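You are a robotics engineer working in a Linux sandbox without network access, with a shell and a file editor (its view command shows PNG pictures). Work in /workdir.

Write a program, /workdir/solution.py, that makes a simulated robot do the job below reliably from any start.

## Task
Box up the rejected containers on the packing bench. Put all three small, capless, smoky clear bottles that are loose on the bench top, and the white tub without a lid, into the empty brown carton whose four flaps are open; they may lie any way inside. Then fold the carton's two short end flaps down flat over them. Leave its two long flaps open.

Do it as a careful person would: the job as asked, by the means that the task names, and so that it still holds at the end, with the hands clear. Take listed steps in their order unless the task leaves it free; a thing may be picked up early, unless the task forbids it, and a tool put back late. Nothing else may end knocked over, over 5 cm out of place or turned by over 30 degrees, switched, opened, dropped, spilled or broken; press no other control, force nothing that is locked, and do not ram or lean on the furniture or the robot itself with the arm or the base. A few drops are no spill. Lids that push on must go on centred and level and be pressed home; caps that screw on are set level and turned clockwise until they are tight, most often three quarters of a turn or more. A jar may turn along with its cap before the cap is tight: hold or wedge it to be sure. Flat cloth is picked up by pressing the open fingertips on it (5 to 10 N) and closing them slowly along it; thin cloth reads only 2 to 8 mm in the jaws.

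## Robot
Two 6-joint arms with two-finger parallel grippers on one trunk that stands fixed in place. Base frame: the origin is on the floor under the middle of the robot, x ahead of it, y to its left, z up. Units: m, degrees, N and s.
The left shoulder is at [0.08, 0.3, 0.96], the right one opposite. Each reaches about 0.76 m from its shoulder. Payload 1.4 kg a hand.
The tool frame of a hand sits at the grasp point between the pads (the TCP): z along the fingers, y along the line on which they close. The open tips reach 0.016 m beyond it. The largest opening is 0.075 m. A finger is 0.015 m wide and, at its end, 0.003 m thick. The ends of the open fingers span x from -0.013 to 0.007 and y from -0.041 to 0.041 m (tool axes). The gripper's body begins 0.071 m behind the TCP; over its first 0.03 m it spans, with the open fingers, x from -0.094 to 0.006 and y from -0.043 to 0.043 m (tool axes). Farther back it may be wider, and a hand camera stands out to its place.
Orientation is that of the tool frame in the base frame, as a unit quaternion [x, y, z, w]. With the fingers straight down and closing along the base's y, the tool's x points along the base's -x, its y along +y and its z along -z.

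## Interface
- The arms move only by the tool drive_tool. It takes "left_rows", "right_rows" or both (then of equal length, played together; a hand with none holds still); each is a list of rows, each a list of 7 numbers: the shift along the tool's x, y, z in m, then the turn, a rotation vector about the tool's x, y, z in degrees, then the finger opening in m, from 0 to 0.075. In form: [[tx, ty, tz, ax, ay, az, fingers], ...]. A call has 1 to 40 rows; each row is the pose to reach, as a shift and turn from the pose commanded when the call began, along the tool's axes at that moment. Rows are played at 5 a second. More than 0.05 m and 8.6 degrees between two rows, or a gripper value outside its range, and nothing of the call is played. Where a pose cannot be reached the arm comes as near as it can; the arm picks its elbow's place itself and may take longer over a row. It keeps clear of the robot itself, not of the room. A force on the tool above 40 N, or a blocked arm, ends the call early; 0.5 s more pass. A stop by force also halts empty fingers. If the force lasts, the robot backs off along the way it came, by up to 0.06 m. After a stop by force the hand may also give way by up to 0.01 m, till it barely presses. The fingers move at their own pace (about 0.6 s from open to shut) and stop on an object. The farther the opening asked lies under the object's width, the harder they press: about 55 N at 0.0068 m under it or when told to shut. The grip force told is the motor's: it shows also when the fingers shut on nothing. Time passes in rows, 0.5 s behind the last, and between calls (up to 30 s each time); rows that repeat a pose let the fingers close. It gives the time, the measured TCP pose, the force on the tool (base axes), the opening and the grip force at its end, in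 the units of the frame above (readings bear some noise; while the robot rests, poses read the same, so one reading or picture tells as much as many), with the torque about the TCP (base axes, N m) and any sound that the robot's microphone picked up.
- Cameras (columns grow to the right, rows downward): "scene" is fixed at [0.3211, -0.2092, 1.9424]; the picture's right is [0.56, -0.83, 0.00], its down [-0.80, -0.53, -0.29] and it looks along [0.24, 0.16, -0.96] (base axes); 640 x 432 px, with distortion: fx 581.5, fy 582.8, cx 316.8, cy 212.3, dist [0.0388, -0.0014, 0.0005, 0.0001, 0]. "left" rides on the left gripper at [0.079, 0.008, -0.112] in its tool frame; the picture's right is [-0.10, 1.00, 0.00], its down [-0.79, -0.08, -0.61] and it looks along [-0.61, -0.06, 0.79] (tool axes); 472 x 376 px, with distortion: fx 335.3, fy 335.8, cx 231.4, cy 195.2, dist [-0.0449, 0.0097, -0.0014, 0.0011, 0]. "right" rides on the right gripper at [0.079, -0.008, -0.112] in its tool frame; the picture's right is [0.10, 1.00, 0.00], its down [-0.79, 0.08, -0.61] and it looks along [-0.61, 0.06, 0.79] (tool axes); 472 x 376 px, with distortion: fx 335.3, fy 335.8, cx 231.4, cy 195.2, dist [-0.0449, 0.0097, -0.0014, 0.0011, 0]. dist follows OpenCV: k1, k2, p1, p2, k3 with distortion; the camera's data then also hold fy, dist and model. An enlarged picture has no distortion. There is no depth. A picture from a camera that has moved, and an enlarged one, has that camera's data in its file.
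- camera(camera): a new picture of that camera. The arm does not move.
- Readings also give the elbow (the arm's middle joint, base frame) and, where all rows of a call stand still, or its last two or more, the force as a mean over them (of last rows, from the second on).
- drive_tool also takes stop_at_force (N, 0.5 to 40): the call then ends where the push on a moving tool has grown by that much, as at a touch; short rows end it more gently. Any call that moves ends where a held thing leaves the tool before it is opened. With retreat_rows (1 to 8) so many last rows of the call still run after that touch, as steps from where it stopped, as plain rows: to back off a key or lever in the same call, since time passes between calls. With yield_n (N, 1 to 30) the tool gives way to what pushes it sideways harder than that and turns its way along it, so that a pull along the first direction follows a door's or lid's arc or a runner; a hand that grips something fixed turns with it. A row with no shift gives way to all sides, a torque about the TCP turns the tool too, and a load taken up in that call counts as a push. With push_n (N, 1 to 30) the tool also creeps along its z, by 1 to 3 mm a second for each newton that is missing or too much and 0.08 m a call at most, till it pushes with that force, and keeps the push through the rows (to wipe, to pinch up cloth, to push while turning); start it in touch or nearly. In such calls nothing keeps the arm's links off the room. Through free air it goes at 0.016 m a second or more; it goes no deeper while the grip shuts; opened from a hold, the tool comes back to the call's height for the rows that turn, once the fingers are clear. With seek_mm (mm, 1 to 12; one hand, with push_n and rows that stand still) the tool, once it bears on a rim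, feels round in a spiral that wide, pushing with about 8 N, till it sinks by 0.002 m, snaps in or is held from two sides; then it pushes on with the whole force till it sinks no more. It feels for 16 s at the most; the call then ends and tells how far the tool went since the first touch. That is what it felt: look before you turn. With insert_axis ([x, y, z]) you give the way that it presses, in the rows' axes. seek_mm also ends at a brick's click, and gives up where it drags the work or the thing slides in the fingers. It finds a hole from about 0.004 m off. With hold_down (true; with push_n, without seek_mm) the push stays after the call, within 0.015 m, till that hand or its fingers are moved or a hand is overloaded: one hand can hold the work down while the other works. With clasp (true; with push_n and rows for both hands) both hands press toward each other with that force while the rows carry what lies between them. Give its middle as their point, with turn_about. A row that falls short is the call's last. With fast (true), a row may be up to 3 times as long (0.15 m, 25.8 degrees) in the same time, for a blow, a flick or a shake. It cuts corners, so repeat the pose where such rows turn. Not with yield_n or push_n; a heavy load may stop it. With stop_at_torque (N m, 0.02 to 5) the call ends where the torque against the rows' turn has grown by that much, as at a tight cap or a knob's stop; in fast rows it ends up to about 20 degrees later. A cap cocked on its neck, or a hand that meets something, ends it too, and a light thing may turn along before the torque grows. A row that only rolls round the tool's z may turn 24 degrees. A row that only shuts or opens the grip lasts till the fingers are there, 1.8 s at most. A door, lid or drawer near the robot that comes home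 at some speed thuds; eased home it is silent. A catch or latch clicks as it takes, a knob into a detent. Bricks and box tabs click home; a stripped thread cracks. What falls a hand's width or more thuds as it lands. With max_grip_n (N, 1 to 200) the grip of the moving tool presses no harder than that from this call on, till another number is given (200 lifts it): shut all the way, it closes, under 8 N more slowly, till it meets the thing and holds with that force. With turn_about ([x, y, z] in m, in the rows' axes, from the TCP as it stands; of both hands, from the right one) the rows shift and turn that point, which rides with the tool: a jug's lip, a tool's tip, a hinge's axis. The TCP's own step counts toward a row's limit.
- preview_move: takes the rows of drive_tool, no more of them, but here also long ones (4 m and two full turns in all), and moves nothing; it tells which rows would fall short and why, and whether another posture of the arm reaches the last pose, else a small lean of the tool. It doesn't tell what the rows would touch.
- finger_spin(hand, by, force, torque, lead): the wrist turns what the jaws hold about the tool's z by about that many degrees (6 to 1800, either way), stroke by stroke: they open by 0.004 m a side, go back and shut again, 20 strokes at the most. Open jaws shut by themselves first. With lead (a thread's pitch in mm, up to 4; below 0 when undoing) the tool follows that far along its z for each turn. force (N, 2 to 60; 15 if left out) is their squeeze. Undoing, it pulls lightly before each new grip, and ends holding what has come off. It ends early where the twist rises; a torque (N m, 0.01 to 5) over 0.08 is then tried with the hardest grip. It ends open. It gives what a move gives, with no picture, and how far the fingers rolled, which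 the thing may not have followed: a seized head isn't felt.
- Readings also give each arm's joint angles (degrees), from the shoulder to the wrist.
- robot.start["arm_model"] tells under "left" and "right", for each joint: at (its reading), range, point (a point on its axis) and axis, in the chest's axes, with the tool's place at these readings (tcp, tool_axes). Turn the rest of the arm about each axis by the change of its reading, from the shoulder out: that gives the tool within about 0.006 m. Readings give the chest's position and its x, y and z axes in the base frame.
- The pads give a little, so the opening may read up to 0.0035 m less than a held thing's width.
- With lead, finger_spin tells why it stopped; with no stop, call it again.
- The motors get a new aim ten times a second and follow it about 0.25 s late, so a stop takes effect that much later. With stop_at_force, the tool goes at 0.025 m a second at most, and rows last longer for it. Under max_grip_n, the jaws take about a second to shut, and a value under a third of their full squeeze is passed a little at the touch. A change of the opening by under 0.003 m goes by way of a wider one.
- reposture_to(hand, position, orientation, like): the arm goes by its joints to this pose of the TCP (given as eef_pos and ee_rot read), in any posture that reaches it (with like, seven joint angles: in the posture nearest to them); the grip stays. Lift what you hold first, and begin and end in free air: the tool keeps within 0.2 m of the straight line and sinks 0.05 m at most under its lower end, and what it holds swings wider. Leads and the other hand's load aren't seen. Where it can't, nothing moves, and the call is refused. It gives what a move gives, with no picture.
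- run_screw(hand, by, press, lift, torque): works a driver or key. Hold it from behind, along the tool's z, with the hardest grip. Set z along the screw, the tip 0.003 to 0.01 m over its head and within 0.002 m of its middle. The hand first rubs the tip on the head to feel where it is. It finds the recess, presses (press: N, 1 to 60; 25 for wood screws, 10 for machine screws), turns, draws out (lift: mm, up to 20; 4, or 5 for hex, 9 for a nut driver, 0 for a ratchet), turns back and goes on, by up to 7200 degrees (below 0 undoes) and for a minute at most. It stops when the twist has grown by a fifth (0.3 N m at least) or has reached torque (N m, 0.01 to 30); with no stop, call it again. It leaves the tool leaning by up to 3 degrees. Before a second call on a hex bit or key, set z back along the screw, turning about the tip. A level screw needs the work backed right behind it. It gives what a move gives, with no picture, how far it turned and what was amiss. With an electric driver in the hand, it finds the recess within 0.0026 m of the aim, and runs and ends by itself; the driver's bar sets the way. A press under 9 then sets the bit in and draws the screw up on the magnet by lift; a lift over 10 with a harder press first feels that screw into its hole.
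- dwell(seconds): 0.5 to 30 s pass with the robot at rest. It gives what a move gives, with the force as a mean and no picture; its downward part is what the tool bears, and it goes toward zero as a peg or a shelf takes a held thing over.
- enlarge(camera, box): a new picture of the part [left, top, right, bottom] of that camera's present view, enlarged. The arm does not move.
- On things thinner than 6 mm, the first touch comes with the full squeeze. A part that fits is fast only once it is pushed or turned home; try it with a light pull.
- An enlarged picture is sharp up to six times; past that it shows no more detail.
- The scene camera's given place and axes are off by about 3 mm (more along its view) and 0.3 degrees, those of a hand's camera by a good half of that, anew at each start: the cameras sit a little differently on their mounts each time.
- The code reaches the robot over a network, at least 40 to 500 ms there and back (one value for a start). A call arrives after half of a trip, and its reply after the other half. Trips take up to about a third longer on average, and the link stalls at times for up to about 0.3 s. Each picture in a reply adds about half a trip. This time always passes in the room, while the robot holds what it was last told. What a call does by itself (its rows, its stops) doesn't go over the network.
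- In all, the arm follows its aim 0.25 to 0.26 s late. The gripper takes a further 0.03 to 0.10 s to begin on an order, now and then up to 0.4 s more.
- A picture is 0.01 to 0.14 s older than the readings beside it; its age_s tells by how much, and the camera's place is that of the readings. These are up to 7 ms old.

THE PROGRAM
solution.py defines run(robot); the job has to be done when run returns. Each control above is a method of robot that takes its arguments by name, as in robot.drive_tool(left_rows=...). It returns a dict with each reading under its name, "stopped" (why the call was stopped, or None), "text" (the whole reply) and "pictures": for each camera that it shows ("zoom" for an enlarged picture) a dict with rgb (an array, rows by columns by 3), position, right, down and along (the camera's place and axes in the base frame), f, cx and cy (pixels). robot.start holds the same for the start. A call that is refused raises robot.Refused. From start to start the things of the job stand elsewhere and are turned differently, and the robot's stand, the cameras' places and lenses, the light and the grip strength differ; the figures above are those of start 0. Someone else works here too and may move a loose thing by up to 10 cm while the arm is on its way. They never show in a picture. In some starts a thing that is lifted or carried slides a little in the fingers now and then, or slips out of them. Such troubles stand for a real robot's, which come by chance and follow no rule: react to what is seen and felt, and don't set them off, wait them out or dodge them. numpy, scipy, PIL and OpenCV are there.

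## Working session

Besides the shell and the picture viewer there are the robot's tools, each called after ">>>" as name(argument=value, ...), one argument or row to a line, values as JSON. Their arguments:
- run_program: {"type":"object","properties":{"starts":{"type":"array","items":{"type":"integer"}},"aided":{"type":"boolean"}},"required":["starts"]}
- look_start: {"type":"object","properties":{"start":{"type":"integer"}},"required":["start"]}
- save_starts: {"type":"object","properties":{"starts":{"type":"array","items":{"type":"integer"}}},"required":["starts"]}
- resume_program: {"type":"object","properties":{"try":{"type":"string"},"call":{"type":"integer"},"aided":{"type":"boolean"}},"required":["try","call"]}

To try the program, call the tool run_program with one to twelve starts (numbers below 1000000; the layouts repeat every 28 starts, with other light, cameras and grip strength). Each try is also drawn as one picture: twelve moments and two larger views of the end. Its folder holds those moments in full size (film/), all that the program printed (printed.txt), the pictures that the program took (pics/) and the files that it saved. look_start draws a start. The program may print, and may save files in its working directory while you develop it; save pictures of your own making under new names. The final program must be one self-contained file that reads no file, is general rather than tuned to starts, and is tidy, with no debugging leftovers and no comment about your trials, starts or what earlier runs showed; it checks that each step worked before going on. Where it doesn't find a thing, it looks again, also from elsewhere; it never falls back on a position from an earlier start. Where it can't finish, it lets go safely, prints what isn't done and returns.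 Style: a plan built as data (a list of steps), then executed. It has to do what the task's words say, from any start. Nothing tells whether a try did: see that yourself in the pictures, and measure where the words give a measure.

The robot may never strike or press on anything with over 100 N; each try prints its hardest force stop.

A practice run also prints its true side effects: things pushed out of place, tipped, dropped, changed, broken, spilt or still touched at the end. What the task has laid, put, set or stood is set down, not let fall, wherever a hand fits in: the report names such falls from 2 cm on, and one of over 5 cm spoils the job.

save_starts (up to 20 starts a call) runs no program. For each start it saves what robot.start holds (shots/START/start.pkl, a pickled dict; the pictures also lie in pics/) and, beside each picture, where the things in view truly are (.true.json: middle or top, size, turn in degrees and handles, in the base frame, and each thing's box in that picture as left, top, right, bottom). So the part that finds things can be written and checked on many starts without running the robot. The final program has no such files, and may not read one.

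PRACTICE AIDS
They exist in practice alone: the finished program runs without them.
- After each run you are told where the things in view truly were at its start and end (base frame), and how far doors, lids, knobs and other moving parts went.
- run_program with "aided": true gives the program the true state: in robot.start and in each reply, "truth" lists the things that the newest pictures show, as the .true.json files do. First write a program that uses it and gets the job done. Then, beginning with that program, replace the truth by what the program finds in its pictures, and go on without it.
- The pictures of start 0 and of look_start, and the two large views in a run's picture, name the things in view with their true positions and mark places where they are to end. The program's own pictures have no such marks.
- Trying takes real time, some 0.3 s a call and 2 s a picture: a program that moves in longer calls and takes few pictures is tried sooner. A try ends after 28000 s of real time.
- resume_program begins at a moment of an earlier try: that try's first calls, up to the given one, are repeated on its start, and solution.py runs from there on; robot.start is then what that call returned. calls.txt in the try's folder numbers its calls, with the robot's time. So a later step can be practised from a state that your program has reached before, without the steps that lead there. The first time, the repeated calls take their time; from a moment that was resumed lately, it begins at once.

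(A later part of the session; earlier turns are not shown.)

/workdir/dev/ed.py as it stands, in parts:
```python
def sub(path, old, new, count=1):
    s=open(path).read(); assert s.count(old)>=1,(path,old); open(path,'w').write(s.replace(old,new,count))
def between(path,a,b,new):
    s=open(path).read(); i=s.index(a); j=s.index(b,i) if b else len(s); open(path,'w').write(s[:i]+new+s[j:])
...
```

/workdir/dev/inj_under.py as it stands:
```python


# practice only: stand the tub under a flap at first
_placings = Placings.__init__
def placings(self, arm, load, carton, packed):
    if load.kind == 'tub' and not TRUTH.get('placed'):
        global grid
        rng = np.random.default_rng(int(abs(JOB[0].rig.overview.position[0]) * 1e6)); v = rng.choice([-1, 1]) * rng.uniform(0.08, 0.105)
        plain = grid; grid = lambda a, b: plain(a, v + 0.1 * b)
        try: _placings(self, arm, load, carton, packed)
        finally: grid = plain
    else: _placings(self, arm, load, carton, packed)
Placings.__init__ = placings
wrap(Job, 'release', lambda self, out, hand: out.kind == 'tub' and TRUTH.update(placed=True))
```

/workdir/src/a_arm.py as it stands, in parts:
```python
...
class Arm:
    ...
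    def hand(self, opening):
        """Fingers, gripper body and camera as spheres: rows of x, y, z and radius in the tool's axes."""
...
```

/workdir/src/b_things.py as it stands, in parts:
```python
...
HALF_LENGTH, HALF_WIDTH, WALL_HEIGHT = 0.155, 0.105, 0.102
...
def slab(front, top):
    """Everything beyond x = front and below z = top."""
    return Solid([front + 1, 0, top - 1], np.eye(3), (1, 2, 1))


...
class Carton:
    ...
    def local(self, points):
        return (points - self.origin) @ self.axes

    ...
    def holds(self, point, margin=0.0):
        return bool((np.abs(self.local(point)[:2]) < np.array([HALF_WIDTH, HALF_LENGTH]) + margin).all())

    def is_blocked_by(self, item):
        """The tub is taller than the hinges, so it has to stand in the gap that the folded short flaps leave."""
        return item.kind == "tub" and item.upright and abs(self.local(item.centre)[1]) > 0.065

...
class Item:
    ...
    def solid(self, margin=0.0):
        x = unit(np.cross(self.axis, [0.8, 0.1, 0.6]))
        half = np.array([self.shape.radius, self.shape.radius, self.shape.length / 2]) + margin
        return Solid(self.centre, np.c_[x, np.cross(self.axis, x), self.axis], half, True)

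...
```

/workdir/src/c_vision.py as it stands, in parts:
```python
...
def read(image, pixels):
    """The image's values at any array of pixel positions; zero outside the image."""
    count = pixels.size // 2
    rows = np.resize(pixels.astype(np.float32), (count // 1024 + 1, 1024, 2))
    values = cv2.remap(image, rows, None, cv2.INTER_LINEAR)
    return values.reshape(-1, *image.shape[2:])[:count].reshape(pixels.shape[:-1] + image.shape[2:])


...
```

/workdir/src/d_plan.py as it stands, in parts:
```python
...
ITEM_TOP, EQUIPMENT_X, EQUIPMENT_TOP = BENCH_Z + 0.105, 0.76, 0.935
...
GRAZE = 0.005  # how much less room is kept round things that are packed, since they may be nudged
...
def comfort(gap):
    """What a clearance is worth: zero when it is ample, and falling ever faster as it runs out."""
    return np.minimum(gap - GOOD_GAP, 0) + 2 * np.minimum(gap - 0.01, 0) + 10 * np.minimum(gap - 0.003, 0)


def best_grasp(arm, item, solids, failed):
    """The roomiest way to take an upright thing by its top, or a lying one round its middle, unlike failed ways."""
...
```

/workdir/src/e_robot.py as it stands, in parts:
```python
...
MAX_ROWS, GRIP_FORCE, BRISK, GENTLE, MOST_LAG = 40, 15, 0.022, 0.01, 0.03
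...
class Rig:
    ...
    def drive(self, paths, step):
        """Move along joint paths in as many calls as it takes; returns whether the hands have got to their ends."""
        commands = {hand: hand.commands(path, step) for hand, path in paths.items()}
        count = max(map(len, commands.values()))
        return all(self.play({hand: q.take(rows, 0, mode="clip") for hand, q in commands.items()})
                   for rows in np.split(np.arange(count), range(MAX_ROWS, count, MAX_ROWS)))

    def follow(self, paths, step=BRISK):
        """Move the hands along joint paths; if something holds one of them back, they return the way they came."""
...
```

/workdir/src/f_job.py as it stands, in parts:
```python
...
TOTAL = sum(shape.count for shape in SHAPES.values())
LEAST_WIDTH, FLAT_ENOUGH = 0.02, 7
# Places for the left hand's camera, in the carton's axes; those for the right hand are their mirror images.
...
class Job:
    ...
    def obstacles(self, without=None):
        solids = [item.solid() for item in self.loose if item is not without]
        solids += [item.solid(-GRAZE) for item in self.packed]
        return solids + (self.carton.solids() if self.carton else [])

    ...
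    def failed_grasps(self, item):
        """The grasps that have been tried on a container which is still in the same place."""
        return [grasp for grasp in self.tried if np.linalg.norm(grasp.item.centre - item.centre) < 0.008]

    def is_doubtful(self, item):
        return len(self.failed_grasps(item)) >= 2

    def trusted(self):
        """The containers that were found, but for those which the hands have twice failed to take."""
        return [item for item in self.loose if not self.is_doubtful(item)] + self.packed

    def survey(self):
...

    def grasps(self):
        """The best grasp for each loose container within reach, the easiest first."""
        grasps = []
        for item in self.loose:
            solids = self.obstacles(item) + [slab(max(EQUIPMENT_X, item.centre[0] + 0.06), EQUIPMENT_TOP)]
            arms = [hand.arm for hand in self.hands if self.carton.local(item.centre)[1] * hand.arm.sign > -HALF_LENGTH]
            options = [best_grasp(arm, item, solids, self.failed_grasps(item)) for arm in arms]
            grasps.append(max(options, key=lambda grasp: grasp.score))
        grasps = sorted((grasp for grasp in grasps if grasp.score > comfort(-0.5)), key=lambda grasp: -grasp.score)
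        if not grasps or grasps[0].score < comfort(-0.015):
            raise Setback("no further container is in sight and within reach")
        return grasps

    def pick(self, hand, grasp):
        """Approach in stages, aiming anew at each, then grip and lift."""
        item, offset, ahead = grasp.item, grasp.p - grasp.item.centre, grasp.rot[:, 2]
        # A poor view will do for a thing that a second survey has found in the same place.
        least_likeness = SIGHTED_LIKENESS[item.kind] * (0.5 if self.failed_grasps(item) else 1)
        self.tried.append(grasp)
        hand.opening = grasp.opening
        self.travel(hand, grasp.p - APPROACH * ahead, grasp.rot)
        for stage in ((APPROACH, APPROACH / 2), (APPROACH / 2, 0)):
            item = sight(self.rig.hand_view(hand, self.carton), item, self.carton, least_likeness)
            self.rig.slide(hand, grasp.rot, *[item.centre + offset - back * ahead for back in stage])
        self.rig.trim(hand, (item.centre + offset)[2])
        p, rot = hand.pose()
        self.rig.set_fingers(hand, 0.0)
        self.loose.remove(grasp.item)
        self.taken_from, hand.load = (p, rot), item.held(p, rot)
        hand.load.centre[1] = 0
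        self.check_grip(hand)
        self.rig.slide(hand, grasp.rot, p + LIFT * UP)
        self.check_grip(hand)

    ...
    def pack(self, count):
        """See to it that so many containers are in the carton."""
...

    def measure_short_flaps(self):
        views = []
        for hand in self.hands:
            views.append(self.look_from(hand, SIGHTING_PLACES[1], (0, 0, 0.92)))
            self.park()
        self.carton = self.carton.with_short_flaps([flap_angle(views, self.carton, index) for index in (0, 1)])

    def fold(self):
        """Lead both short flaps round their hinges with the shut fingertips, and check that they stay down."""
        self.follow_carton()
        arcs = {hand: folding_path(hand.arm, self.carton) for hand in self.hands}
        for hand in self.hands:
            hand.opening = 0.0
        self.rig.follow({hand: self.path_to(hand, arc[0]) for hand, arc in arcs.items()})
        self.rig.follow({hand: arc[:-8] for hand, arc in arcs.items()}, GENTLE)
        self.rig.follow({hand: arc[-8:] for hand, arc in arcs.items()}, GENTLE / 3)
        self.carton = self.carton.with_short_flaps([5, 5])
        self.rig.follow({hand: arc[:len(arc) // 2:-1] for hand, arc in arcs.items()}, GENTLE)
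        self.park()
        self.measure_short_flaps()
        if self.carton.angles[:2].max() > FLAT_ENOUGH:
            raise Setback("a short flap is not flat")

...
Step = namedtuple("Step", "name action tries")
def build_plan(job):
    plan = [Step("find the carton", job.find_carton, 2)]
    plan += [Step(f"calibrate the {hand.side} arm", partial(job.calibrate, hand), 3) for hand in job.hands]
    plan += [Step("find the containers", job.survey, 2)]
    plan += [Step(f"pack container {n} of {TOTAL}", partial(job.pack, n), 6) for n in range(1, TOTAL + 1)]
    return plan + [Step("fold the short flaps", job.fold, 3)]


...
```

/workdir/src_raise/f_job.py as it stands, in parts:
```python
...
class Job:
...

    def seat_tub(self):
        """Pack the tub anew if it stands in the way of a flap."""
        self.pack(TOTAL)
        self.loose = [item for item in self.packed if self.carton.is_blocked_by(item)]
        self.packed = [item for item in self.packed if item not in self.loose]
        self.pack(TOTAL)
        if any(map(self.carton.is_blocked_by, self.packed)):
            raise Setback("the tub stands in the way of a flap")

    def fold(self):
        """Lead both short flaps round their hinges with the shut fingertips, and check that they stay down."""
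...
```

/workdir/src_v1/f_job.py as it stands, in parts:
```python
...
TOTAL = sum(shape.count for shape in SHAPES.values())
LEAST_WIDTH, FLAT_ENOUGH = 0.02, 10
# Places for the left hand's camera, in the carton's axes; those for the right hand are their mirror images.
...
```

View /workdir/dev/v.png

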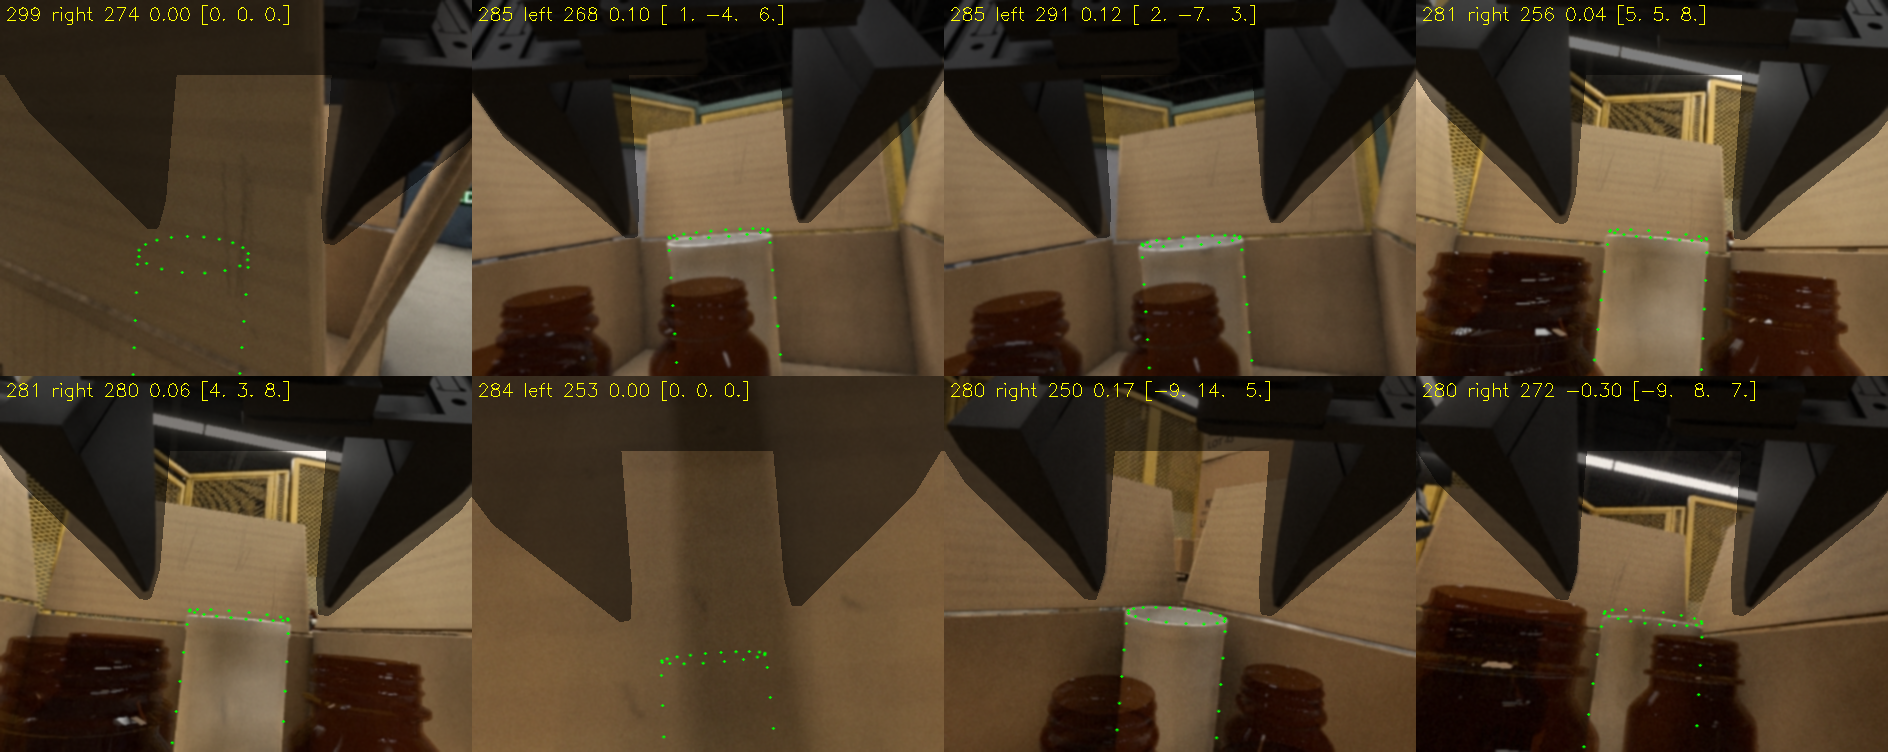

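```bash
cd /workdir && cp src_v1/f_job.py src/ && python3 - <<'E'
exec(open('dev/ed.py').read())
sub(J,'LEAST_WIDTH, FLAT_ENOUGH = 0.02, 10','LEAST_WIDTH, FLAT_ENOUGH = 0.02, 7')
sub(J,'''        solids += [item.solid(-GRAZE) for item in self.packed]
''','''        solids += [item.solid(-GRAZE) for item in self.packed if item is not without]
''')
sub(J,'''    def trusted(self):
        """The containers that were found, but for those which the hands have twice failed to take."""
        return [item for item in self.loose if len(self.failed_grasps(item)) < 2] + self.packed
''','''    def is_doubtful(self, item):
        return len(self.failed_grasps(item)) >= 2

    def trusted(self):
        """The containers that were found, but for those which the hands have twice failed to take."""
        return [item for item in self.loose if not self.is_doubtful(item)] + self.packed
''')
between(J,'    def grasps(self):','        if not grasps or','''    def grasp_for(self, item):
        solids = self.obstacles(item) + [slab(max(EQUIPMENT_X, item.centre[0] + 0.06), EQUIPMENT_TOP)]
        arms = [hand.arm for hand in self.hands if self.carton.local(item.centre)[1] * hand.arm.sign > -HALF_LENGTH]
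        options = [best_grasp(arm, item, solids, self.failed_grasps(item)) for arm in arms]
        return max(options, key=lambda grasp: grasp.score)

    def grasps(self):
        """The best grasp for each loose container within reach, the easiest first."""
        grasps = [grasp for grasp in map(self.grasp_for, self.loose) if grasp.score > comfort(-0.5)]
        grasps.sort(key=lambda grasp: -grasp.score)
''')
sub(J,'''        self.tried.append(grasp)
''','''        if self.carton.holds(item.centre):  # there the tub takes on the cardboard's colour
            least_likeness = 0
        self.tried.append(grasp)
''')
sub(J,'''    def measure_short_flaps(self):''','''    def seat_tub(self):
        """Pack the tub anew if it has come to stand in a flap's way and a hand has room to take it."""
        self.pack(TOTAL)
        tub, = (item for item in self.packed if item.kind == "tub")
        if self.carton.is_blocked_by(tub) and not self.is_doubtful(tub) and self.grasp_for(tub).score > comfort(0.002):
            self.packed.remove(tub)
            self.loose.append(tub)
            self.pack(TOTAL)

    def measure_short_flaps(self):''')
sub(J,'''        self.rig.follow({hand: arc[-8:] for hand, arc in arcs.items()}, GENTLE / 3)
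''','''        self.rig.drive({hand: arc[-8:] for hand, arc in arcs.items()}, GENTLE / 3)  # till the flaps stop the hands
''')
sub(J,'''    return plan + [Step("fold the short flaps", job.fold, 3)]''','''    return plan + [Step("keep the tub between the flaps", job.seat_tub, 5), Step("fold the short flaps", job.fold, 3)]''')
E
sh dev/build.sh dbg dev/inj_under.py; diff src_v1/b_things.py src/b_things.py
```

```text
1278
67a68,71
>     def is_blocked_by(self, item):
>         """The tub is taller than the hinges, so it has to stand in the gap that the folded short flaps leave."""
>         return item.kind == "tub" and item.upright and abs(self.local(item.centre)[1]) > 0.065
> 
```

>>> run_program(
  starts=[299,285,281,280,288],
  aided=true,
)

```text
start 299: the program ran to its end; ended at 316 s after 118 calls; force stops 0; side effects: none; picture: runs/033_start299/film.png
truly, at the start (base frame, m): retained sample bottle middle [0.718, -0.26, 0.862], turned -75.0 degrees; bench carton middle [0.65, 0.0, 0.871], turned -90.0 degrees; retained sample bottle middle [0.654, 0.247, 0.862], turned -163.0 degrees; cracked bottle middle [0.679, -0.447, 0.862], turned -93.0 degrees; small tub middle [0.585, 0.412, 0.869], turned 142.0 degrees; bench carton first short flap middle [0.65, -0.162, 0.968], turned to 100.0 degrees (shut 0.0, open 115.0); bench carton second short flap middle [0.65, 0.164, 0.968], turned to 103.0 degrees (shut 0.0, open 115.0); bench carton second long flap middle [0.53, 0.0, 0.972], turned to 109.0 degrees (shut 0.0, open 115.0); tool drawer middle [0.674, -0.4, 0.695], slid to 0.0 (shut 0.0, open 0.36)
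truly, at the end (base frame, m): retained sample bottle middle [0.709, -0.066, 0.868], turned -57.0 degrees; bench carton middle [0.65, 0.0, 0.871], turned -90.0 degrees; retained sample bottle middle [0.703, 0.067, 0.868], turned -166.0 degrees; cracked bottle middle [0.651, -0.004, 0.868], turned -18.0 degrees; small tub middle [0.637, -0.082, 0.875], turned 60.0 degrees; bench carton first short flap middle [0.65, -0.104, 0.925], turned to 6.3 degrees (shut 0.0, open 115.0); bench carton second short flap middle [0.65, 0.104, 0.92], turned to -0.0 degrees (shut 0.0, open 115.0)
truly, parts that move: bench carton first short flap turns from 0 (shut) to 115 (open) degrees: 100 at the start, 5.9 to 100 on the way, 6.3 at the end; bench carton second short flap turns from 0 (shut) to 115 (open) degrees: 103 at the start, -0 to 103 on the way, -0 at the end; bench carton second long flap turns from 0 (shut) to 115 (open) degrees: 109 at the start, 109 to 109.1 on the way, 109.1 at the end; tool drawer slides from 0 (shut) to 360 (open) mm: 0 at the start, 0 to 0 on the way, 0 at the end; bench carton first long flap turns from 0 (shut) to 115 (open) degrees: 106 at the start, 106 to 106.1 on the way, 106.1 at the end; scale tare button slides from 0 (shut) to 5 (open) mm: -0 at the start, -0 to -0 on the way, -0 at the end; packed carton first long flap turns from 0 (shut) to 115 (open) degrees: 3.7 at the start, 3.7 to 3.7 on the way, 3.7 at the end; packed carton second short flap turns from 0 (shut) to 115 (open) degrees: -0 at the start, -0 to -0 on the way, -0 at the end
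The containers are in the carton and its short flaps are down.

start 285: the program ran to its end; ended at 465 s after 168 calls; force stops 0; side effects: none; picture: runs/033_start285/film.png
truly, at the start (base frame, m): retained sample bottle middle [0.699, -0.254, 0.862], turned -3.0 degrees; bench carton middle [0.6, 0.0, 0.871], turned -90.0 degrees; retained sample bottle middle [0.509, 0.331, 0.862], turned -33.0 degrees; cracked bottle middle [0.647, -0.408, 0.862], turned -56.0 degrees; small tub middle [0.696, 0.387, 0.869], turned 178.0 degrees; bench carton first short flap middle [0.6, -0.162, 0.968], turned to 100.0 degrees (shut 0.0, open 115.0); bench carton second short flap middle [0.6, 0.164, 0.968], turned to 103.0 degrees (shut 0.0, open 115.0); tool drawer middle [0.624, -0.4, 0.695], slid to 0.0 (shut 0.0, open 0.36); bench carton second long flap middle [0.48, 0.0, 0.972], turned to 109.0 degrees (shut 0.0, open 115.0); bench carton first long flap middle [0.717, 0.0, 0.973], turned to 106.0 degrees (shut 0.0, open 115.0)
truly, at the end (base frame, m): bench carton middle [0.602, 0.001, 0.871], turned -90.0 degrees; retained sample bottle middle [0.588, -0.022, 0.868], turned -107.0 degrees; cracked bottle middle [0.629, 0.049, 0.868], turned 16.0 degrees; small tub middle [0.659, -0.098, 0.876], turned 103.0 degrees; bench carton first short flap middle [0.602, -0.104, 0.929], turned to 10.5 degrees (shut 0.0, open 115.0); bench carton second short flap middle [0.602, 0.105, 0.92], turned to -0.0 degrees (shut 0.0, open 115.0); bench carton second long flap middle [0.482, 0.001, 0.972], turned to 109.4 degrees (shut 0.0, open 115.0)
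truly, parts that move: bench carton first short flap turns from 0 (shut) to 115 (open) degrees: 100 at the start, 9.5 to 100 on the way, 10.5 at the end; bench carton second short flap turns from 0 (shut) to 115 (open) degrees: 103 at the start, -0 to 103 on the way, -0 at the end; tool drawer slides from 0 (shut) to 360 (open) mm: 0 at the start, 0 to 0 on the way, 0 at the end; bench carton second long flap turns from 0 (shut) to 115 (open) degrees: 109 at the start, 109 to 109.4 on the way, 109.4 at the end; bench carton first long flap turns from 0 (shut) to 115 (open) degrees: 106 at the start, 106 to 106.2 on the way, 106.2 at the end; scale tare button slides from 0 (shut) to 5 (open) mm: -0 at the start, -0 to -0 on the way, -0 at the end; packed carton first long flap turns from 0 (shut) to 115 (open) degrees: 3.7 at the start, 3.7 to 3.7 on the way, 3.7 at the end; packed carton second short flap turns from 0 (shut) to 115 (open) degrees: -0 at the start, -0 to -0 on the way, -0 at the end
keep the tub between the flaps: the tub is no longer where it was
keep the tub between the flaps: the tub is no longer where it was
keep the tub between the flaps: the tub is no longer where it was
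fold the short flaps: a short flap is not flat
fold the short flaps: a short flap is not flat
fold the short flaps: a short flap is not flat
Not done: fold the short flaps

start 281: the program ran to its end; ended at 429 s after 165 calls; force stops 0; side effects: none; picture: runs/033_start281/film.png
truly, at the start (base frame, m): retained sample bottle middle [0.673, -0.311, 0.862], turned -89.0 degrees; bench carton middle [0.558, 0.034, 0.871], turned 90.0 degrees; retained sample bottle middle [0.595, 0.298, 0.862], turned -33.0 degrees; cracked bottle middle [0.705, -0.43, 0.862], turned 113.0 degrees; small tub middle [0.671, 0.391, 0.869], turned 38.0 degrees; bench carton first short flap middle [0.557, 0.196, 0.968], turned to 100.0 degrees (shut 0.0, open 115.0); bench carton second short flap middle [0.559, -0.13, 0.968], turned to 103.0 degrees (shut 0.0, open 115.0); bench carton first long flap middle [0.441, 0.033, 0.973], turned to 106.0 degrees (shut 0.0, open 115.0); tool drawer middle [0.624, -0.45, 0.695], slid to 0.0 (shut 0.0, open 0.36); bench carton second long flap middle [0.678, 0.035, 0.972], turned to 109.0 degrees (shut 0.0, open 115.0); packed carton first long flap middle [0.817, 0.418, 0.928], turned to 3.7 degrees (shut 0.0, open 115.0)
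truly, at the end (base frame, m): retained sample bottle middle [0.609, 0.025, 0.868], turned -40.0 degrees; bench carton middle [0.567, 0.029, 0.871], turned 90.0 degrees; retained sample bottle middle [0.532, 0.007, 0.868], turned -116.0 degrees; cracked bottle middle [0.531, 0.063, 0.868], turned -167.0 degrees; small tub middle [0.585, 0.119, 0.876], turned 13.0 degrees; bench carton first short flap middle [0.567, 0.133, 0.926], turned to 7.4 degrees (shut 0.0, open 115.0); bench carton second short flap middle [0.566, -0.076, 0.92], turned to -0.0 degrees (shut 0.0, open 115.0); bench carton first long flap middle [0.449, 0.029, 0.973], turned to 106.4 degrees (shut 0.0, open 115.0)
truly, parts that move: bench carton first short flap turns from 0 (shut) to 115 (open) degrees: 100 at the start, 6.8 to 100 on the way, 7.4 at the end; bench carton second short flap turns from 0 (shut) to 115 (open) degrees: 103 at the start, -0 to 103 on the way, -0 at the end; bench carton first long flap turns from 0 (shut) to 115 (open) degrees: 106 at the start, 106 to 106.4 on the way, 106.4 at the end; tool drawer slides from 0 (shut) to 360 (open) mm: 0 at the start, 0 to 0 on the way, 0 at the end; bench carton second long flap turns from 0 (shut) to 115 (open) degrees: 109 at the start, 109 to 109.4 on the way, 109.4 at the end; packed carton first long flap turns from 0 (shut) to 115 (open) degrees: 3.7 at the start, 3.7 to 3.7 on the way, 3.7 at the end; packed carton second short flap turns from 0 (shut) to 115 (open) degrees: -0 at the start, -0 to -0 on the way, -0 at the end; packed carton first short flap turns from 0 (shut) to 115 (open) degrees: -0 at the start, -0 to -0 on the way, -0 at the end
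keep the tub between the flaps: the tub is no longer where it was
keep the tub between the flaps: the tub is no longer where it was
fold the short flaps: a short flap is not flat
fold the short flaps: a short flap is not flat
fold the short flaps: a short flap is not flat
Not done: fold the short flaps

start 280: the program ran to its end; ended at 393 s after 147 calls; force stops 0; side effects: none; picture: runs/033_start280/film.png
truly, at the start (base frame, m): retained sample bottle middle [0.713, -0.3, 0.862], turned 84.0 degrees; bench carton middle [0.591, -0.083, 0.871], turned -86.0 degrees; retained sample bottle middle [0.62, 0.137, 0.862], turned 33.0 degrees; cracked bottle middle [0.528, -0.4, 0.862], turned 168.0 degrees; small tub middle [0.61, 0.448, 0.869], turned 75.0 degrees; bench carton first short flap middle [0.601, -0.244, 0.968], turned to 100.0 degrees (shut 0.0, open 115.0); bench carton second short flap middle [0.581, 0.081, 0.968], turned to 103.0 degrees (shut 0.0, open 115.0); bench carton second long flap middle [0.472, -0.091, 0.972], turned to 109.0 degrees (shut 0.0, open 115.0); tool drawer middle [0.624, -0.4, 0.695], slid to 0.0 (shut 0.0, open 0.36)
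truly, at the end (base frame, m): retained sample bottle middle [0.563, -0.042, 0.868], turned 130.0 degrees; bench carton middle [0.593, -0.084, 0.871], turned -86.0 degrees; retained sample bottle middle [0.579, -0.109, 0.868], turned 39.0 degrees; cracked bottle middle [0.639, -0.056, 0.868], turned -122.0 degrees; bench carton first short flap middle [0.599, -0.188, 0.92], turned to -0.0 degrees (shut 0.0, open 115.0); bench carton second short flap middle [0.586, 0.021, 0.929], turned to 10.6 degrees (shut 0.0, open 115.0); bench carton second long flap middle [0.473, -0.091, 0.972], turned to 109.7 degrees (shut 0.0, open 115.0)
truly, parts that move: bench carton first short flap turns from 0 (shut) to 115 (open) degrees: 100 at the start, -0 to 100 on the way, -0 at the end; bench carton second short flap turns from 0 (shut) to 115 (open) degrees: 103 at the start, 9.5 to 103 on the way, 10.6 at the end; bench carton second long flap turns from 0 (shut) to 115 (open) degrees: 109 at the start, 109 to 109.7 on the way, 109.7 at the end; tool drawer slides from 0 (shut) to 360 (open) mm: 0 at the start, 0 to 0 on the way, 0 at the end; bench carton first long flap turns from 0 (shut) to 115 (open) degrees: 106 at the start, 106 to 106.1 on the way, 106.1 at the end; scale tare button slides from 0 (shut) to 5 (open) mm: -0 at the start, -0 to -0 on the way, -0 at the end; packed carton second short flap turns from 0 (shut) to 115 (open) degrees: -0 at the start, -0 to -0 on the way, -0 at the end; packed carton first long flap turns from 0 (shut) to 115 (open) degrees: 3.7 at the start, 3.7 to 3.7 on the way, 3.7 at the end
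fold the short flaps: a short flap is not flat
fold the short flaps: a short flap is not flat
fold the short flaps: a short flap is not flat
Not done: fold the short flaps

start 288: the program ran to its end; ended at 445 s after 171 calls; force stops 0; side effects: none; picture: runs/033_start288/film.png
truly, at the start (base frame, m): retained sample bottle middle [0.636, -0.251, 0.862], turned -92.0 degrees; bench carton middle [0.575, -0.051, 0.871], turned -94.0 degrees; retained sample bottle middle [0.516, 0.201, 0.862], turned 119.0 degrees; cracked bottle middle [0.681, -0.356, 0.862], turned 149.0 degrees; small tub middle [0.541, 0.421, 0.869], turned -49.0 degrees; bench carton first short flap middle [0.563, -0.212, 0.968], turned to 100.0 degrees (shut 0.0, open 115.0); bench carton second short flap middle [0.587, 0.113, 0.968], turned to 103.0 degrees (shut 0.0, open 115.0); bench carton second long flap middle [0.456, -0.042, 0.972], turned to 109.0 degrees (shut 0.0, open 115.0); tool drawer middle [0.624, -0.4, 0.695], slid to 0.0 (shut 0.0, open 0.36); bench carton first long flap middle [0.692, -0.06, 0.973], turned to 106.0 degrees (shut 0.0, open 115.0)
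truly, at the end (base frame, m): retained sample bottle middle [0.623, 0.021, 0.868], turned -107.0 degrees; bench carton middle [0.586, -0.045, 0.871], turned -93.0 degrees; retained sample bottle middle [0.619, -0.054, 0.868], turned 94.0 degrees; cracked bottle middle [0.57, -0.044, 0.868], turned -142.0 degrees; small tub middle [0.566, -0.132, 0.877], turned -134.0 degrees; bench carton first short flap middle [0.58, -0.15, 0.926], turned to 6.7 degrees (shut 0.0, open 115.0); bench carton second short flap middle [0.592, 0.059, 0.92], turned to -0.0 degrees (shut 0.0, open 115.0); bench carton second long flap middle [0.466, -0.038, 0.972], turned to 109.9 degrees (shut 0.0, open 115.0)
truly, parts that move: bench carton first short flap turns from 0 (shut) to 115 (open) degrees: 100 at the start, 6.2 to 100 on the way, 6.7 at the end; bench carton second short flap turns from 0 (shut) to 115 (open) degrees: 103 at the start, -0 to 103 on the way, -0 at the end; bench carton second long flap turns from 0 (shut) to 115 (open) degrees: 109 at the start, 109 to 109.9 on the way, 109.9 at the end; tool drawer slides from 0 (shut) to 360 (open) mm: 0 at the start, 0 to 0 on the way, 0 at the end; bench carton first long flap turns from 0 (shut) to 115 (open) degrees: 106 at the start, 106 to 106.1 on the way, 106.1 at the end; packed carton first long flap turns from 0 (shut) to 115 (open) degrees: 3.7 at the start, 3.7 to 3.7 on the way, 3.7 at the end; packed carton second short flap turns from 0 (shut) to 115 (open) degrees: -0 at the start, -0 to -0 on the way, -0 at the end; scale tare button slides from 0 (shut) to 5 (open) mm: -0 at the start, -0 to -0 on the way, -0 at the end
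pack container 2 of 4: the tub is no longer where it was
keep the tub between the flaps: the tub is no longer where it was
keep the tub between the flaps: the tub is no longer where it was
fold the short flaps: a short flap is not flat
fold the short flaps: a short flap is not flat
fold the short flaps: a short flap is not flat
Not done: fold the short flaps
```

```bash
cd /workdir && ls && ls src src_v1 dev && cat dev/build.sh && diff -r src src_v1
```

```text
dev
pics
runs
shots
solution.py
src
src_raise
src_v1
start0
dev:
a.txt
b.txt
build.sh
c1.py
c2.py
c3.py
c4.py
c5.py
c6.py
c7.py
c8.py
c9.py
common.py
core.py
dbg.py
e1.py
e2.py
e3.py
ed.py
errs.pkl
f1.py
f2.py
inj_tilt.py
inj_tub.py
inj_under.py
inj_watch.py
kin.py
l1.py
lag.pkl
layouts.py
lib0.py
look.py
m0.png
m1.png
m2.png
m3.png
m4.png
mont.py
n.sh
o0.txt
o1.txt
obs.pkl
p1.py
p2.py
p3.py
p4.py
p5.py
s1.py
s10.py
s11.py
s12.py
s13.py
s14.py
s15.py
s16.py
s17.py
s18.py
s19.pkl
s19.py
s2.py
s20.py
s3.py
s4.py
s5.py
s6.py
s7.py
s9.py
show.py
solution_v1.py
src_008
src_old
t1.py
t10.py
t11.py
t12.py
t13.py
t14.py
t15.py
t2.py
t3.py
t4.py
t5.py
t6.py
t7.py
t8.py
t9.py
tab.py
tab2.py
v.png
v1.py
v2.py
v3.py
v4.py
vis0.py
world.py

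src:
a_arm.py
b_things.py
c_vision.py
d_plan.py
e_robot.py
f_job.py
z_dbg.py

src_v1:
a_arm.py
b_things.py
c_vision.py
d_plan.py
e_robot.py
f_job.py
z_dbg.py
cd /workdir; if [ "$1" = dbg ]; then cat src/[a-y]_*.py src/z_dbg.py $2 > solution.py; else cat src/[a-y]_*.py > solution.py; fi; python3 -c "import ast;ast.parse(open('solution.py').read())"; cat src/[a-y]_*.py | awk 'length>120{print NR": "length}'; cat src/[a-y]_*.py | wc -l
diff -r src/b_things.py src_v1/b_things.py
68,71d67
<     def is_blocked_by(self, item):
<         """The tub is taller than the hinges, so it has to stand in the gap that the folded short flaps leave."""
<         return item.kind == "tub" and item.upright and abs(self.local(item.centre)[1]) > 0.065
< 
diff -r src/d_plan.py src_v1/d_plan.py
124c124
<         # The tub goes where the folded flaps leave a gap.
---
>         # The tub is taller than the hinges, so it goes where the folded flaps leave a gap.
diff -r src/f_job.py src_v1/f_job.py
6c6
< LEAST_WIDTH, FLAT_ENOUGH = 0.02, 7
---
> LEAST_WIDTH, FLAT_ENOUGH = 0.02, 10
25c25
<         solids += [item.solid(-GRAZE) for item in self.packed if item is not without]
---
>         solids += [item.solid(-GRAZE) for item in self.packed]
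115,117d114
<     def is_doubtful(self, item):
<         return len(self.failed_grasps(item)) >= 2
< 
120c117
<         return [item for item in self.loose if not self.is_doubtful(item)] + self.packed
---
>         return [item for item in self.loose if len(self.failed_grasps(item)) < 2] + self.packed
136,141d132
<     def grasp_for(self, item):
<         solids = self.obstacles(item) + [slab(max(EQUIPMENT_X, item.centre[0] + 0.06), EQUIPMENT_TOP)]
<         arms = [hand.arm for hand in self.hands if self.carton.local(item.centre)[1] * hand.arm.sign > -HALF_LENGTH]
<         options = [best_grasp(arm, item, solids, self.failed_grasps(item)) for arm in arms]
<         return max(options, key=lambda grasp: grasp.score)
< 
144,145c135,141
<         grasps = [grasp for grasp in map(self.grasp_for, self.loose) if grasp.score > comfort(-0.5)]
<         grasps.sort(key=lambda grasp: -grasp.score)
---
>         grasps = []
>         for item in self.loose:
>             solids = self.obstacles(item) + [slab(max(EQUIPMENT_X, item.centre[0] + 0.06), EQUIPMENT_TOP)]
>             arms = [hand.arm for hand in self.hands if self.carton.local(item.centre)[1] * hand.arm.sign > -HALF_LENGTH]
>             options = [best_grasp(arm, item, solids, self.failed_grasps(item)) for arm in arms]
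>             grasps.append(max(options, key=lambda grasp: grasp.score))
>         grasps = sorted((grasp for grasp in grasps if grasp.score > comfort(-0.5)), key=lambda grasp: -grasp.score)
155,156d150
<         if self.carton.holds(item.centre):  # there the tub takes on the cardboard's colour
<             least_likeness = 0
216,224d209
<     def seat_tub(self):
<         """Pack the tub anew if it has come to stand in a flap's way and a hand has room to take it."""
<         self.pack(TOTAL)
<         tub, = (item for item in self.packed if item.kind == "tub")
<         if self.carton.is_blocked_by(tub) and not self.is_doubtful(tub) and self.grasp_for(tub).score > comfort(0.002):
<             self.packed.remove(tub)
<             self.loose.append(tub)
<             self.pack(TOTAL)
< 
240c225
<         self.rig.drive({hand: arc[-8:] for hand, arc in arcs.items()}, GENTLE / 3)  # till the flaps stop the hands
---
>         self.rig.follow({hand: arc[-8:] for hand, arc in arcs.items()}, GENTLE / 3)
276c261
<     return plan + [Step("keep the tub between the flaps", job.seat_tub, 5), Step("fold the short flaps", job.fold, 3)]
---
>     return plan + [Step("fold the short flaps", job.fold, 3)]
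```

```bash
cd /workdir && cat src_v1/a_arm.py src_v1/b_things.py
```

```text
"""Pack three amber bottles and a white tub into the open carton, then fold its short flaps down.

The carton and the containers are found by matching models of them to the pictures. Each arm is calibrated by
looking at the carton, and every move is planned round the things on the bench. Lengths are in metres, joint angles
in radians and all other angles in degrees.
"""
from collections import Counter, namedtuple
from functools import partial

import cv2
import numpy as np
from scipy.optimize import minimize
from scipy.spatial.transform import Rotation

UP = np.array([0.0, 0.0, 1.0])
SIDES = {"left": 1, "right": -1}


class Setback(Exception):
    """Something did not go as planned; the step may be tried again."""


def unit(v):
    return v / np.linalg.norm(v, axis=-1, keepdims=True)


def dot(a, b):
    return (a * b).sum(-1)


def grid(*ranges):
    """All combinations of the given values, one row for each range."""
    return np.stack(np.meshgrid(*ranges, indexing="ij"), -1).reshape(-1, len(ranges)).T


def ramp(value, zero, one):
    return np.clip((value - zero) / (one - zero), 0, 1).astype(np.float32)


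def bearing(v):
    return np.degrees(np.arctan2(v[..., 1], v[..., 0]))


def turn(axis, degrees):
    """Rotation matrices about a coordinate axis."""
    a = np.radians(np.asarray(degrees, float))
    i, j = {"x": (1, 2), "y": (2, 0), "z": (0, 1)}[axis]
    m = np.broadcast_to(np.eye(3), a.shape + (3, 3)).copy()
    m[..., i, i] = m[..., j, j] = np.cos(a)
    m[..., j, i], m[..., i, j] = np.sin(a), -np.sin(a)
    return m


def tool_axes(heading, pitch, roll=0.0):
    """The tool's axes with the fingers leaning from straight down by pitch, towards heading."""
    return turn("z", heading) @ turn("y", 180 - np.asarray(pitch, float)) @ turn("z", roll)


# ---------------------------------------------------------------- the arm

SHOULDER_OUT, UPPER_ARM, FOREARM, WRIST_LINK, TCP_AHEAD, TCP_ASIDE = 0.02, 0.264, 0.2522, 0.0739, 0.1663, 0.044
JOINT_LOW = np.radians([-120, -80, 15, -70, -84, -112])
JOINT_HIGH = np.radians([120, 110, 155, 97, 84, 112])
JOINT_LEVER = np.array([0.55, 0.55, 0.4, 0.25, 0.17, 0.12])
WIDE_OPEN = 0.075
CAMERA_PLACE = np.array([0.079, 0, -0.112])
# A finger in slices: its z, how far its back reaches along x, and its thickness.
FINGER = [(0.016, -0.008, 0.003), (0.002, -0.017, 0.006), (-0.014, -0.029, 0.010),
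          (-0.030, -0.047, 0.016), (-0.047, -0.091, 0.024), (-0.066, -0.094, 0.024)]


class Arm:
    """An arm's kinematics. Its errors are the offsets of its six joint readings, then the shift of its base."""

    def __init__(self, side, errors=(0.0,) * 9):
        self.side, self.sign, self.offsets = side, SIDES[side], np.array(errors[:6])
        self.base = np.array([0.06, 0.3 * self.sign, 0.96]) + errors[6:]

    def chain(self, q):
        """The TCP, the tool's axes, and each joint's origin and axis."""
        q = q + self.offsets
        c, s = np.cos(q[..., :1]), np.sin(q[..., :1])
        out, across = np.concatenate([c, s, 0 * c], -1), np.concatenate([-s, c, 0 * c], -1)
        lean = np.cumsum(q[..., 1:4], -1)[..., None]
        links = np.sin(lean) * out[..., None, :] + np.cos(lean) * UP
        shoulder = self.base + SHOULDER_OUT * out
        elbow = shoulder + UPPER_ARM * links[..., 0, :]
        knuckle = elbow + FOREARM * links[..., 1, :]
        wrist = knuckle + WRIST_LINK * links[..., 2, :]
        under = np.cross(across, links[..., 2, :])
        z = np.cos(q[..., 4:5]) * links[..., 2, :] + np.sin(q[..., 4:5]) * across
        x = np.cos(q[..., 5:]) * under + np.sin(q[..., 5:]) * np.cross(z, under)
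        origins = np.stack([self.base + 0 * out, shoulder, elbow, knuckle, wrist, wrist], -2)
        axes = np.stack([UP + 0 * out, across, across, across, -under, z], -2)
        return wrist + TCP_AHEAD * z + TCP_ASIDE * x, np.stack([x, np.cross(z, x), z], -1), origins, axes

    def pose(self, q):
        return self.chain(q)[:2]

    def joints(self, p, rot, least_bend=0.0):
        """The joint angles for tool poses, elbow up; an arm that cannot reach a pose points towards it."""
        x, z = rot[..., 0], rot[..., 2]
        wrist = p - TCP_AHEAD * z - TCP_ASIDE * x - self.base
        out = unit(wrist * [1, 1, 0])
        across = np.cross(UP, out)
        link = unit(z - dot(z, across)[..., None] * across)
        knuckle = wrist - WRIST_LINK * link - SHOULDER_OUT * out
        cosine = (dot(knuckle, knuckle) - UPPER_ARM ** 2 - FOREARM ** 2) / (2 * UPPER_ARM * FOREARM)
        elbow = np.arccos(np.clip(cosine, -1, np.cos(least_bend)))
        shoulder = (np.arctan2(dot(knuckle, out), knuckle[..., 2])
                    - np.arctan2(FOREARM * np.sin(elbow), UPPER_ARM + FOREARM * np.cos(elbow)))
        under = np.cross(across, link)
        return np.stack(np.broadcast_arrays(
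            np.arctan2(out[..., 1], out[..., 0]), shoulder, elbow,
            np.arctan2(dot(link, out), link[..., 2]) % (2 * np.pi) - shoulder - elbow,
            np.arcsin(dot(z, across)), np.arctan2(dot(np.cross(under, x), z), dot(under, x))), -1) - self.offsets

    def hand(self, opening):
        """Fingers, gripper body and camera as spheres: rows of x, y, z and radius in the tool's axes."""
        spheres = [(x, sign * (opening / 2 + thick - 0.002), z, 0.002) for sign in (-1, 1)
                   for z, back, thick in FINGER for x in np.linspace(0.005, back + 0.002, int(-back / 0.02) + 2)]
        spheres += [(x, y, -0.075, 0.012) for x in np.linspace(-0.004, -0.084, 5) for y in (-0.033, 0.033)]
        spheres += [(x, y, -0.075, 0.012) for x in (-0.004, -0.084) for y in (-0.011, 0.011)]
        spheres += [(-0.044, 0, z, 0.031) for z in np.linspace(-0.1, -0.17, 4)] + [(-0.08, 0, -0.098, 0.018)]
        spheres += [(x, 0.006 * self.sign, -0.121, 0.006) for x in np.linspace(0, 0.064, 5)]
        return np.array(spheres + [(0.086, 0.008 * self.sign, -0.12, 0.017)])

    def spheres(self, q, hand):
        """Centres and radii of the spheres of hand, wrist and forearm, and how many joints move each."""
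        p, rot, origins, axes = self.chain(q)
        elbow, knuckle, wrist = (origins[..., k:k + 1, :] for k in (2, 3, 4))
        share = np.linspace(0, 1, 8)[:, None]
        centres = [p[..., None, :] + hand[:, :3] @ np.swapaxes(rot, -1, -2),
                   wrist + 0.052 * axes[..., 4:5, :], (wrist + knuckle) / 2, knuckle + share * (elbow - knuckle)]
        radii = np.r_[hand[:, 3], 0.038, 0.038, 0.04, np.full(7, 0.035)]
        return np.concatenate(centres, -2), radii, np.r_[np.full(len(hand), 6), 4, 4, np.full(8, 3)]

    def lowest(self, q, hand):
        centres, radii, _ = self.spheres(q, hand)
        return (centres[..., 2] - radii).min(-1)

    def clearance(self, q, hand, solids):
        centres, radii, _ = self.spheres(q, hand)
        return np.min([(solid.distance(centres) - radii).min(-1) for solid in solids], 0)

    def gaps(self, p, rot, hand, solids):
        """The room to spare at each tool pose, from the solids and from full stretch; -1 where it is out of reach."""
        q, gaps = self.joints(p, rot), np.full(len(p), -1.0)
        reachable = ((q >= JOINT_LOW) & (q <= JOINT_HIGH)).all(-1)
        if reachable.any():
            slack = 0.3 * (np.cos(JOINT_LOW[2]) - np.cos(q[reachable, 2]))
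            gaps[reachable] = np.minimum(self.clearance(q[reachable], hand, solids), slack)
        return gaps


# ---------------------------------------------------------------- the things on the bench

BENCH_Z = 0.82
FLOOR_Z = BENCH_Z + 0.006
HALF_LENGTH, HALF_WIDTH, WALL_HEIGHT = 0.155, 0.105, 0.102
Flap = namedtuple("Flap", "facing hinge_out hinge_z half_width length")
# The left and right short flaps, then the near and far long ones.
FLAPS = [Flap(facing, 0.1535, BENCH_Z + 0.1, 0.0995, 0.0995) for facing in (90, -90)]
FLAPS += [Flap(facing, 0.1032, BENCH_Z + 0.105, 0.1537, 0.1023) for facing in (180, 0)]
Shape = namedtuple("Shape", "count radius length mouth_radius")
SHAPES = {"bottle": Shape(3, 0.023, 0.085, 0.0165), "tub": Shape(1, 0.031, 0.097, 0.031)}


class Solid:
    """A box, or a cylinder along its own z, given by its half sizes."""

    def __init__(self, centre, axes, half, is_round=False):
        self.centre, self.axes, self.half, self.is_round = np.array(centre, float), axes, np.array(half), is_round

    def distance(self, points):
        local = (points - self.centre) @ self.axes
        a, b, c = np.moveaxis(np.abs(local) - self.half, -1, 0)
        if self.is_round:
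            a, b = np.hypot(local[..., 0], local[..., 1]) - self.half[0], -1
        inside = np.minimum(np.maximum(np.maximum(a, b), c), 0)
        return np.sqrt(np.maximum(a, 0) ** 2 + np.maximum(b, 0) ** 2 + np.maximum(c, 0) ** 2) + inside

    def corners(self):
        return self.centre + (grid([-1, 1], [-1, 1], [-1, 1]).T * self.half) @ self.axes.T

    def ray_depth(self, origin, rays):
        """How far along each ray the box is met, or 10 where it is missed."""
        start, rays = (origin - self.centre) @ self.axes, rays @ self.axes + 1e-12
        middle, span = -start / rays, self.half / np.abs(rays)
        near, far = (middle - span).max(-1), (middle + span).min(-1)
        return np.where((near < far) & (far > 0), near, 10.0)


def slab(front, top):
    """Everything beyond x = front and below z = top."""
    return Solid([front + 1, 0, top - 1], np.eye(3), (1, 2, 1))


def bench_part(right, left):
    """The corners of the space between two values of y in which loose things may stand."""
    return grid([0.46, 0.84], [right, left], [BENCH_Z, BENCH_Z + 0.1]).T


class Carton:
    """The carton's x, y and yaw, then the angles of its flaps, counted from lying shut."""

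    def __init__(self, state):
        self.state = np.array(state, float)
        self.origin, self.yaw, self.angles = np.r_[self.state[:2], 0], self.state[2], self.state[3:]
        self.axes = turn("z", self.yaw)

    def local(self, points):
        return (points - self.origin) @ self.axes

    def world(self, points):
        return self.origin + np.asarray(points) @ self.axes.T

    def holds(self, point, margin=0.0):
        return bool((np.abs(self.local(point)[:2]) < np.array([HALF_WIDTH, HALF_LENGTH]) + margin).all())

    def with_short_flaps(self, angles):
        return Carton(np.r_[self.state[:3], angles, self.angles[2:]])

    def flap(self, index, angle):
        """A flap at that angle, with its x pointing to its outer face and its z away from the hinge."""
        flap = FLAPS[index]
        wall = turn("z", self.yaw + flap.facing)
        axes = wall @ turn("y", angle - 90)
        centre = self.origin + flap.hinge_out * wall[:, 0] + flap.hinge_z * UP + flap.length / 2 * axes[:, 2]
        return Solid(centre, axes, (0.0015, flap.half_width, flap.length / 2))

    def flaps(self):
        return [self.flap(index, angle) for index, angle in enumerate(self.angles)]

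    def solids(self):
        walls, middle = [], self.origin + (BENCH_Z + WALL_HEIGHT / 2) * UP
        for flap in FLAPS:
            axes = turn("z", self.yaw + flap.facing)
            half = (0.0015, flap.half_width + 0.003, WALL_HEIGHT / 2 + 0.001)
            walls.append(Solid(middle + flap.hinge_out * axes[:, 0], axes, half))
        return walls + self.flaps()

    def corners(self):
        """The corners of the body and of each flap."""
        body = Solid(self.origin + (BENCH_Z + WALL_HEIGHT / 2) * UP, self.axes,
                     (HALF_WIDTH, HALF_LENGTH, WALL_HEIGHT / 2))
        return np.array([solid.corners() for solid in [body] + self.flaps()])


class Item:
    """A bottle or the tub; its axis points to its mouth."""

    def __init__(self, kind, centre, axis=UP, upright=True):
        self.kind, self.shape, self.upright = kind, SHAPES[kind], upright
        self.centre, self.axis = np.array(centre, float), np.array(axis, float)

    def moved(self, shift, rot=np.eye(3)):
        return Item(self.kind, shift + rot @ self.centre, rot @ self.axis, self.upright)

    def held(self, p, rot):
        """The same thing in the axes of a tool at that pose."""
        return self.moved(-p @ rot, rot.T)

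    def propped(self, slope, swing):
        """The same fallen thing on the same ground, with its axis rising at that slope and swung round."""
        axes = np.array([self.axis, turn("z", bearing(self.axis) + swing) @ turn("y", -slope)[:, 0]])
        heights = self.shape.radius * np.hypot(*axes.T[:2]) + self.shape.length / 2 * np.abs(axes[:, 2])
        return Item(self.kind, self.centre + np.diff(heights) * UP, axes[1], False)

    def solid(self, margin=0.0):
        x = unit(np.cross(self.axis, [0.8, 0.1, 0.6]))
        half = np.array([self.shape.radius, self.shape.radius, self.shape.length / 2]) + margin
        return Solid(self.centre, np.c_[x, np.cross(self.axis, x), self.axis], half, True)

    def spheres(self):
        radius, reach = self.shape.radius, self.shape.length / 2
        around = np.radians(np.arange(0, 360, 45))
        rim = np.c_[np.cos(around), np.sin(around)] * (radius - 0.005)
        local = [(0, 0, z, radius) for z in np.array([-1, 0, 1]) * (reach - radius)]
        local = np.array(local + [(x, y, z, 0.005) for x, y in rim for z in (0.005 - reach, reach - 0.005)])
        return np.c_[self.centre + local[:, :3] @ self.solid().axes.T, local[:, 3]]


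def missing(items):
    """How many of each kind there are besides these."""
    return Counter({kind: shape.count for kind, shape in SHAPES.items()}) - Counter(item.kind for item in items)
```

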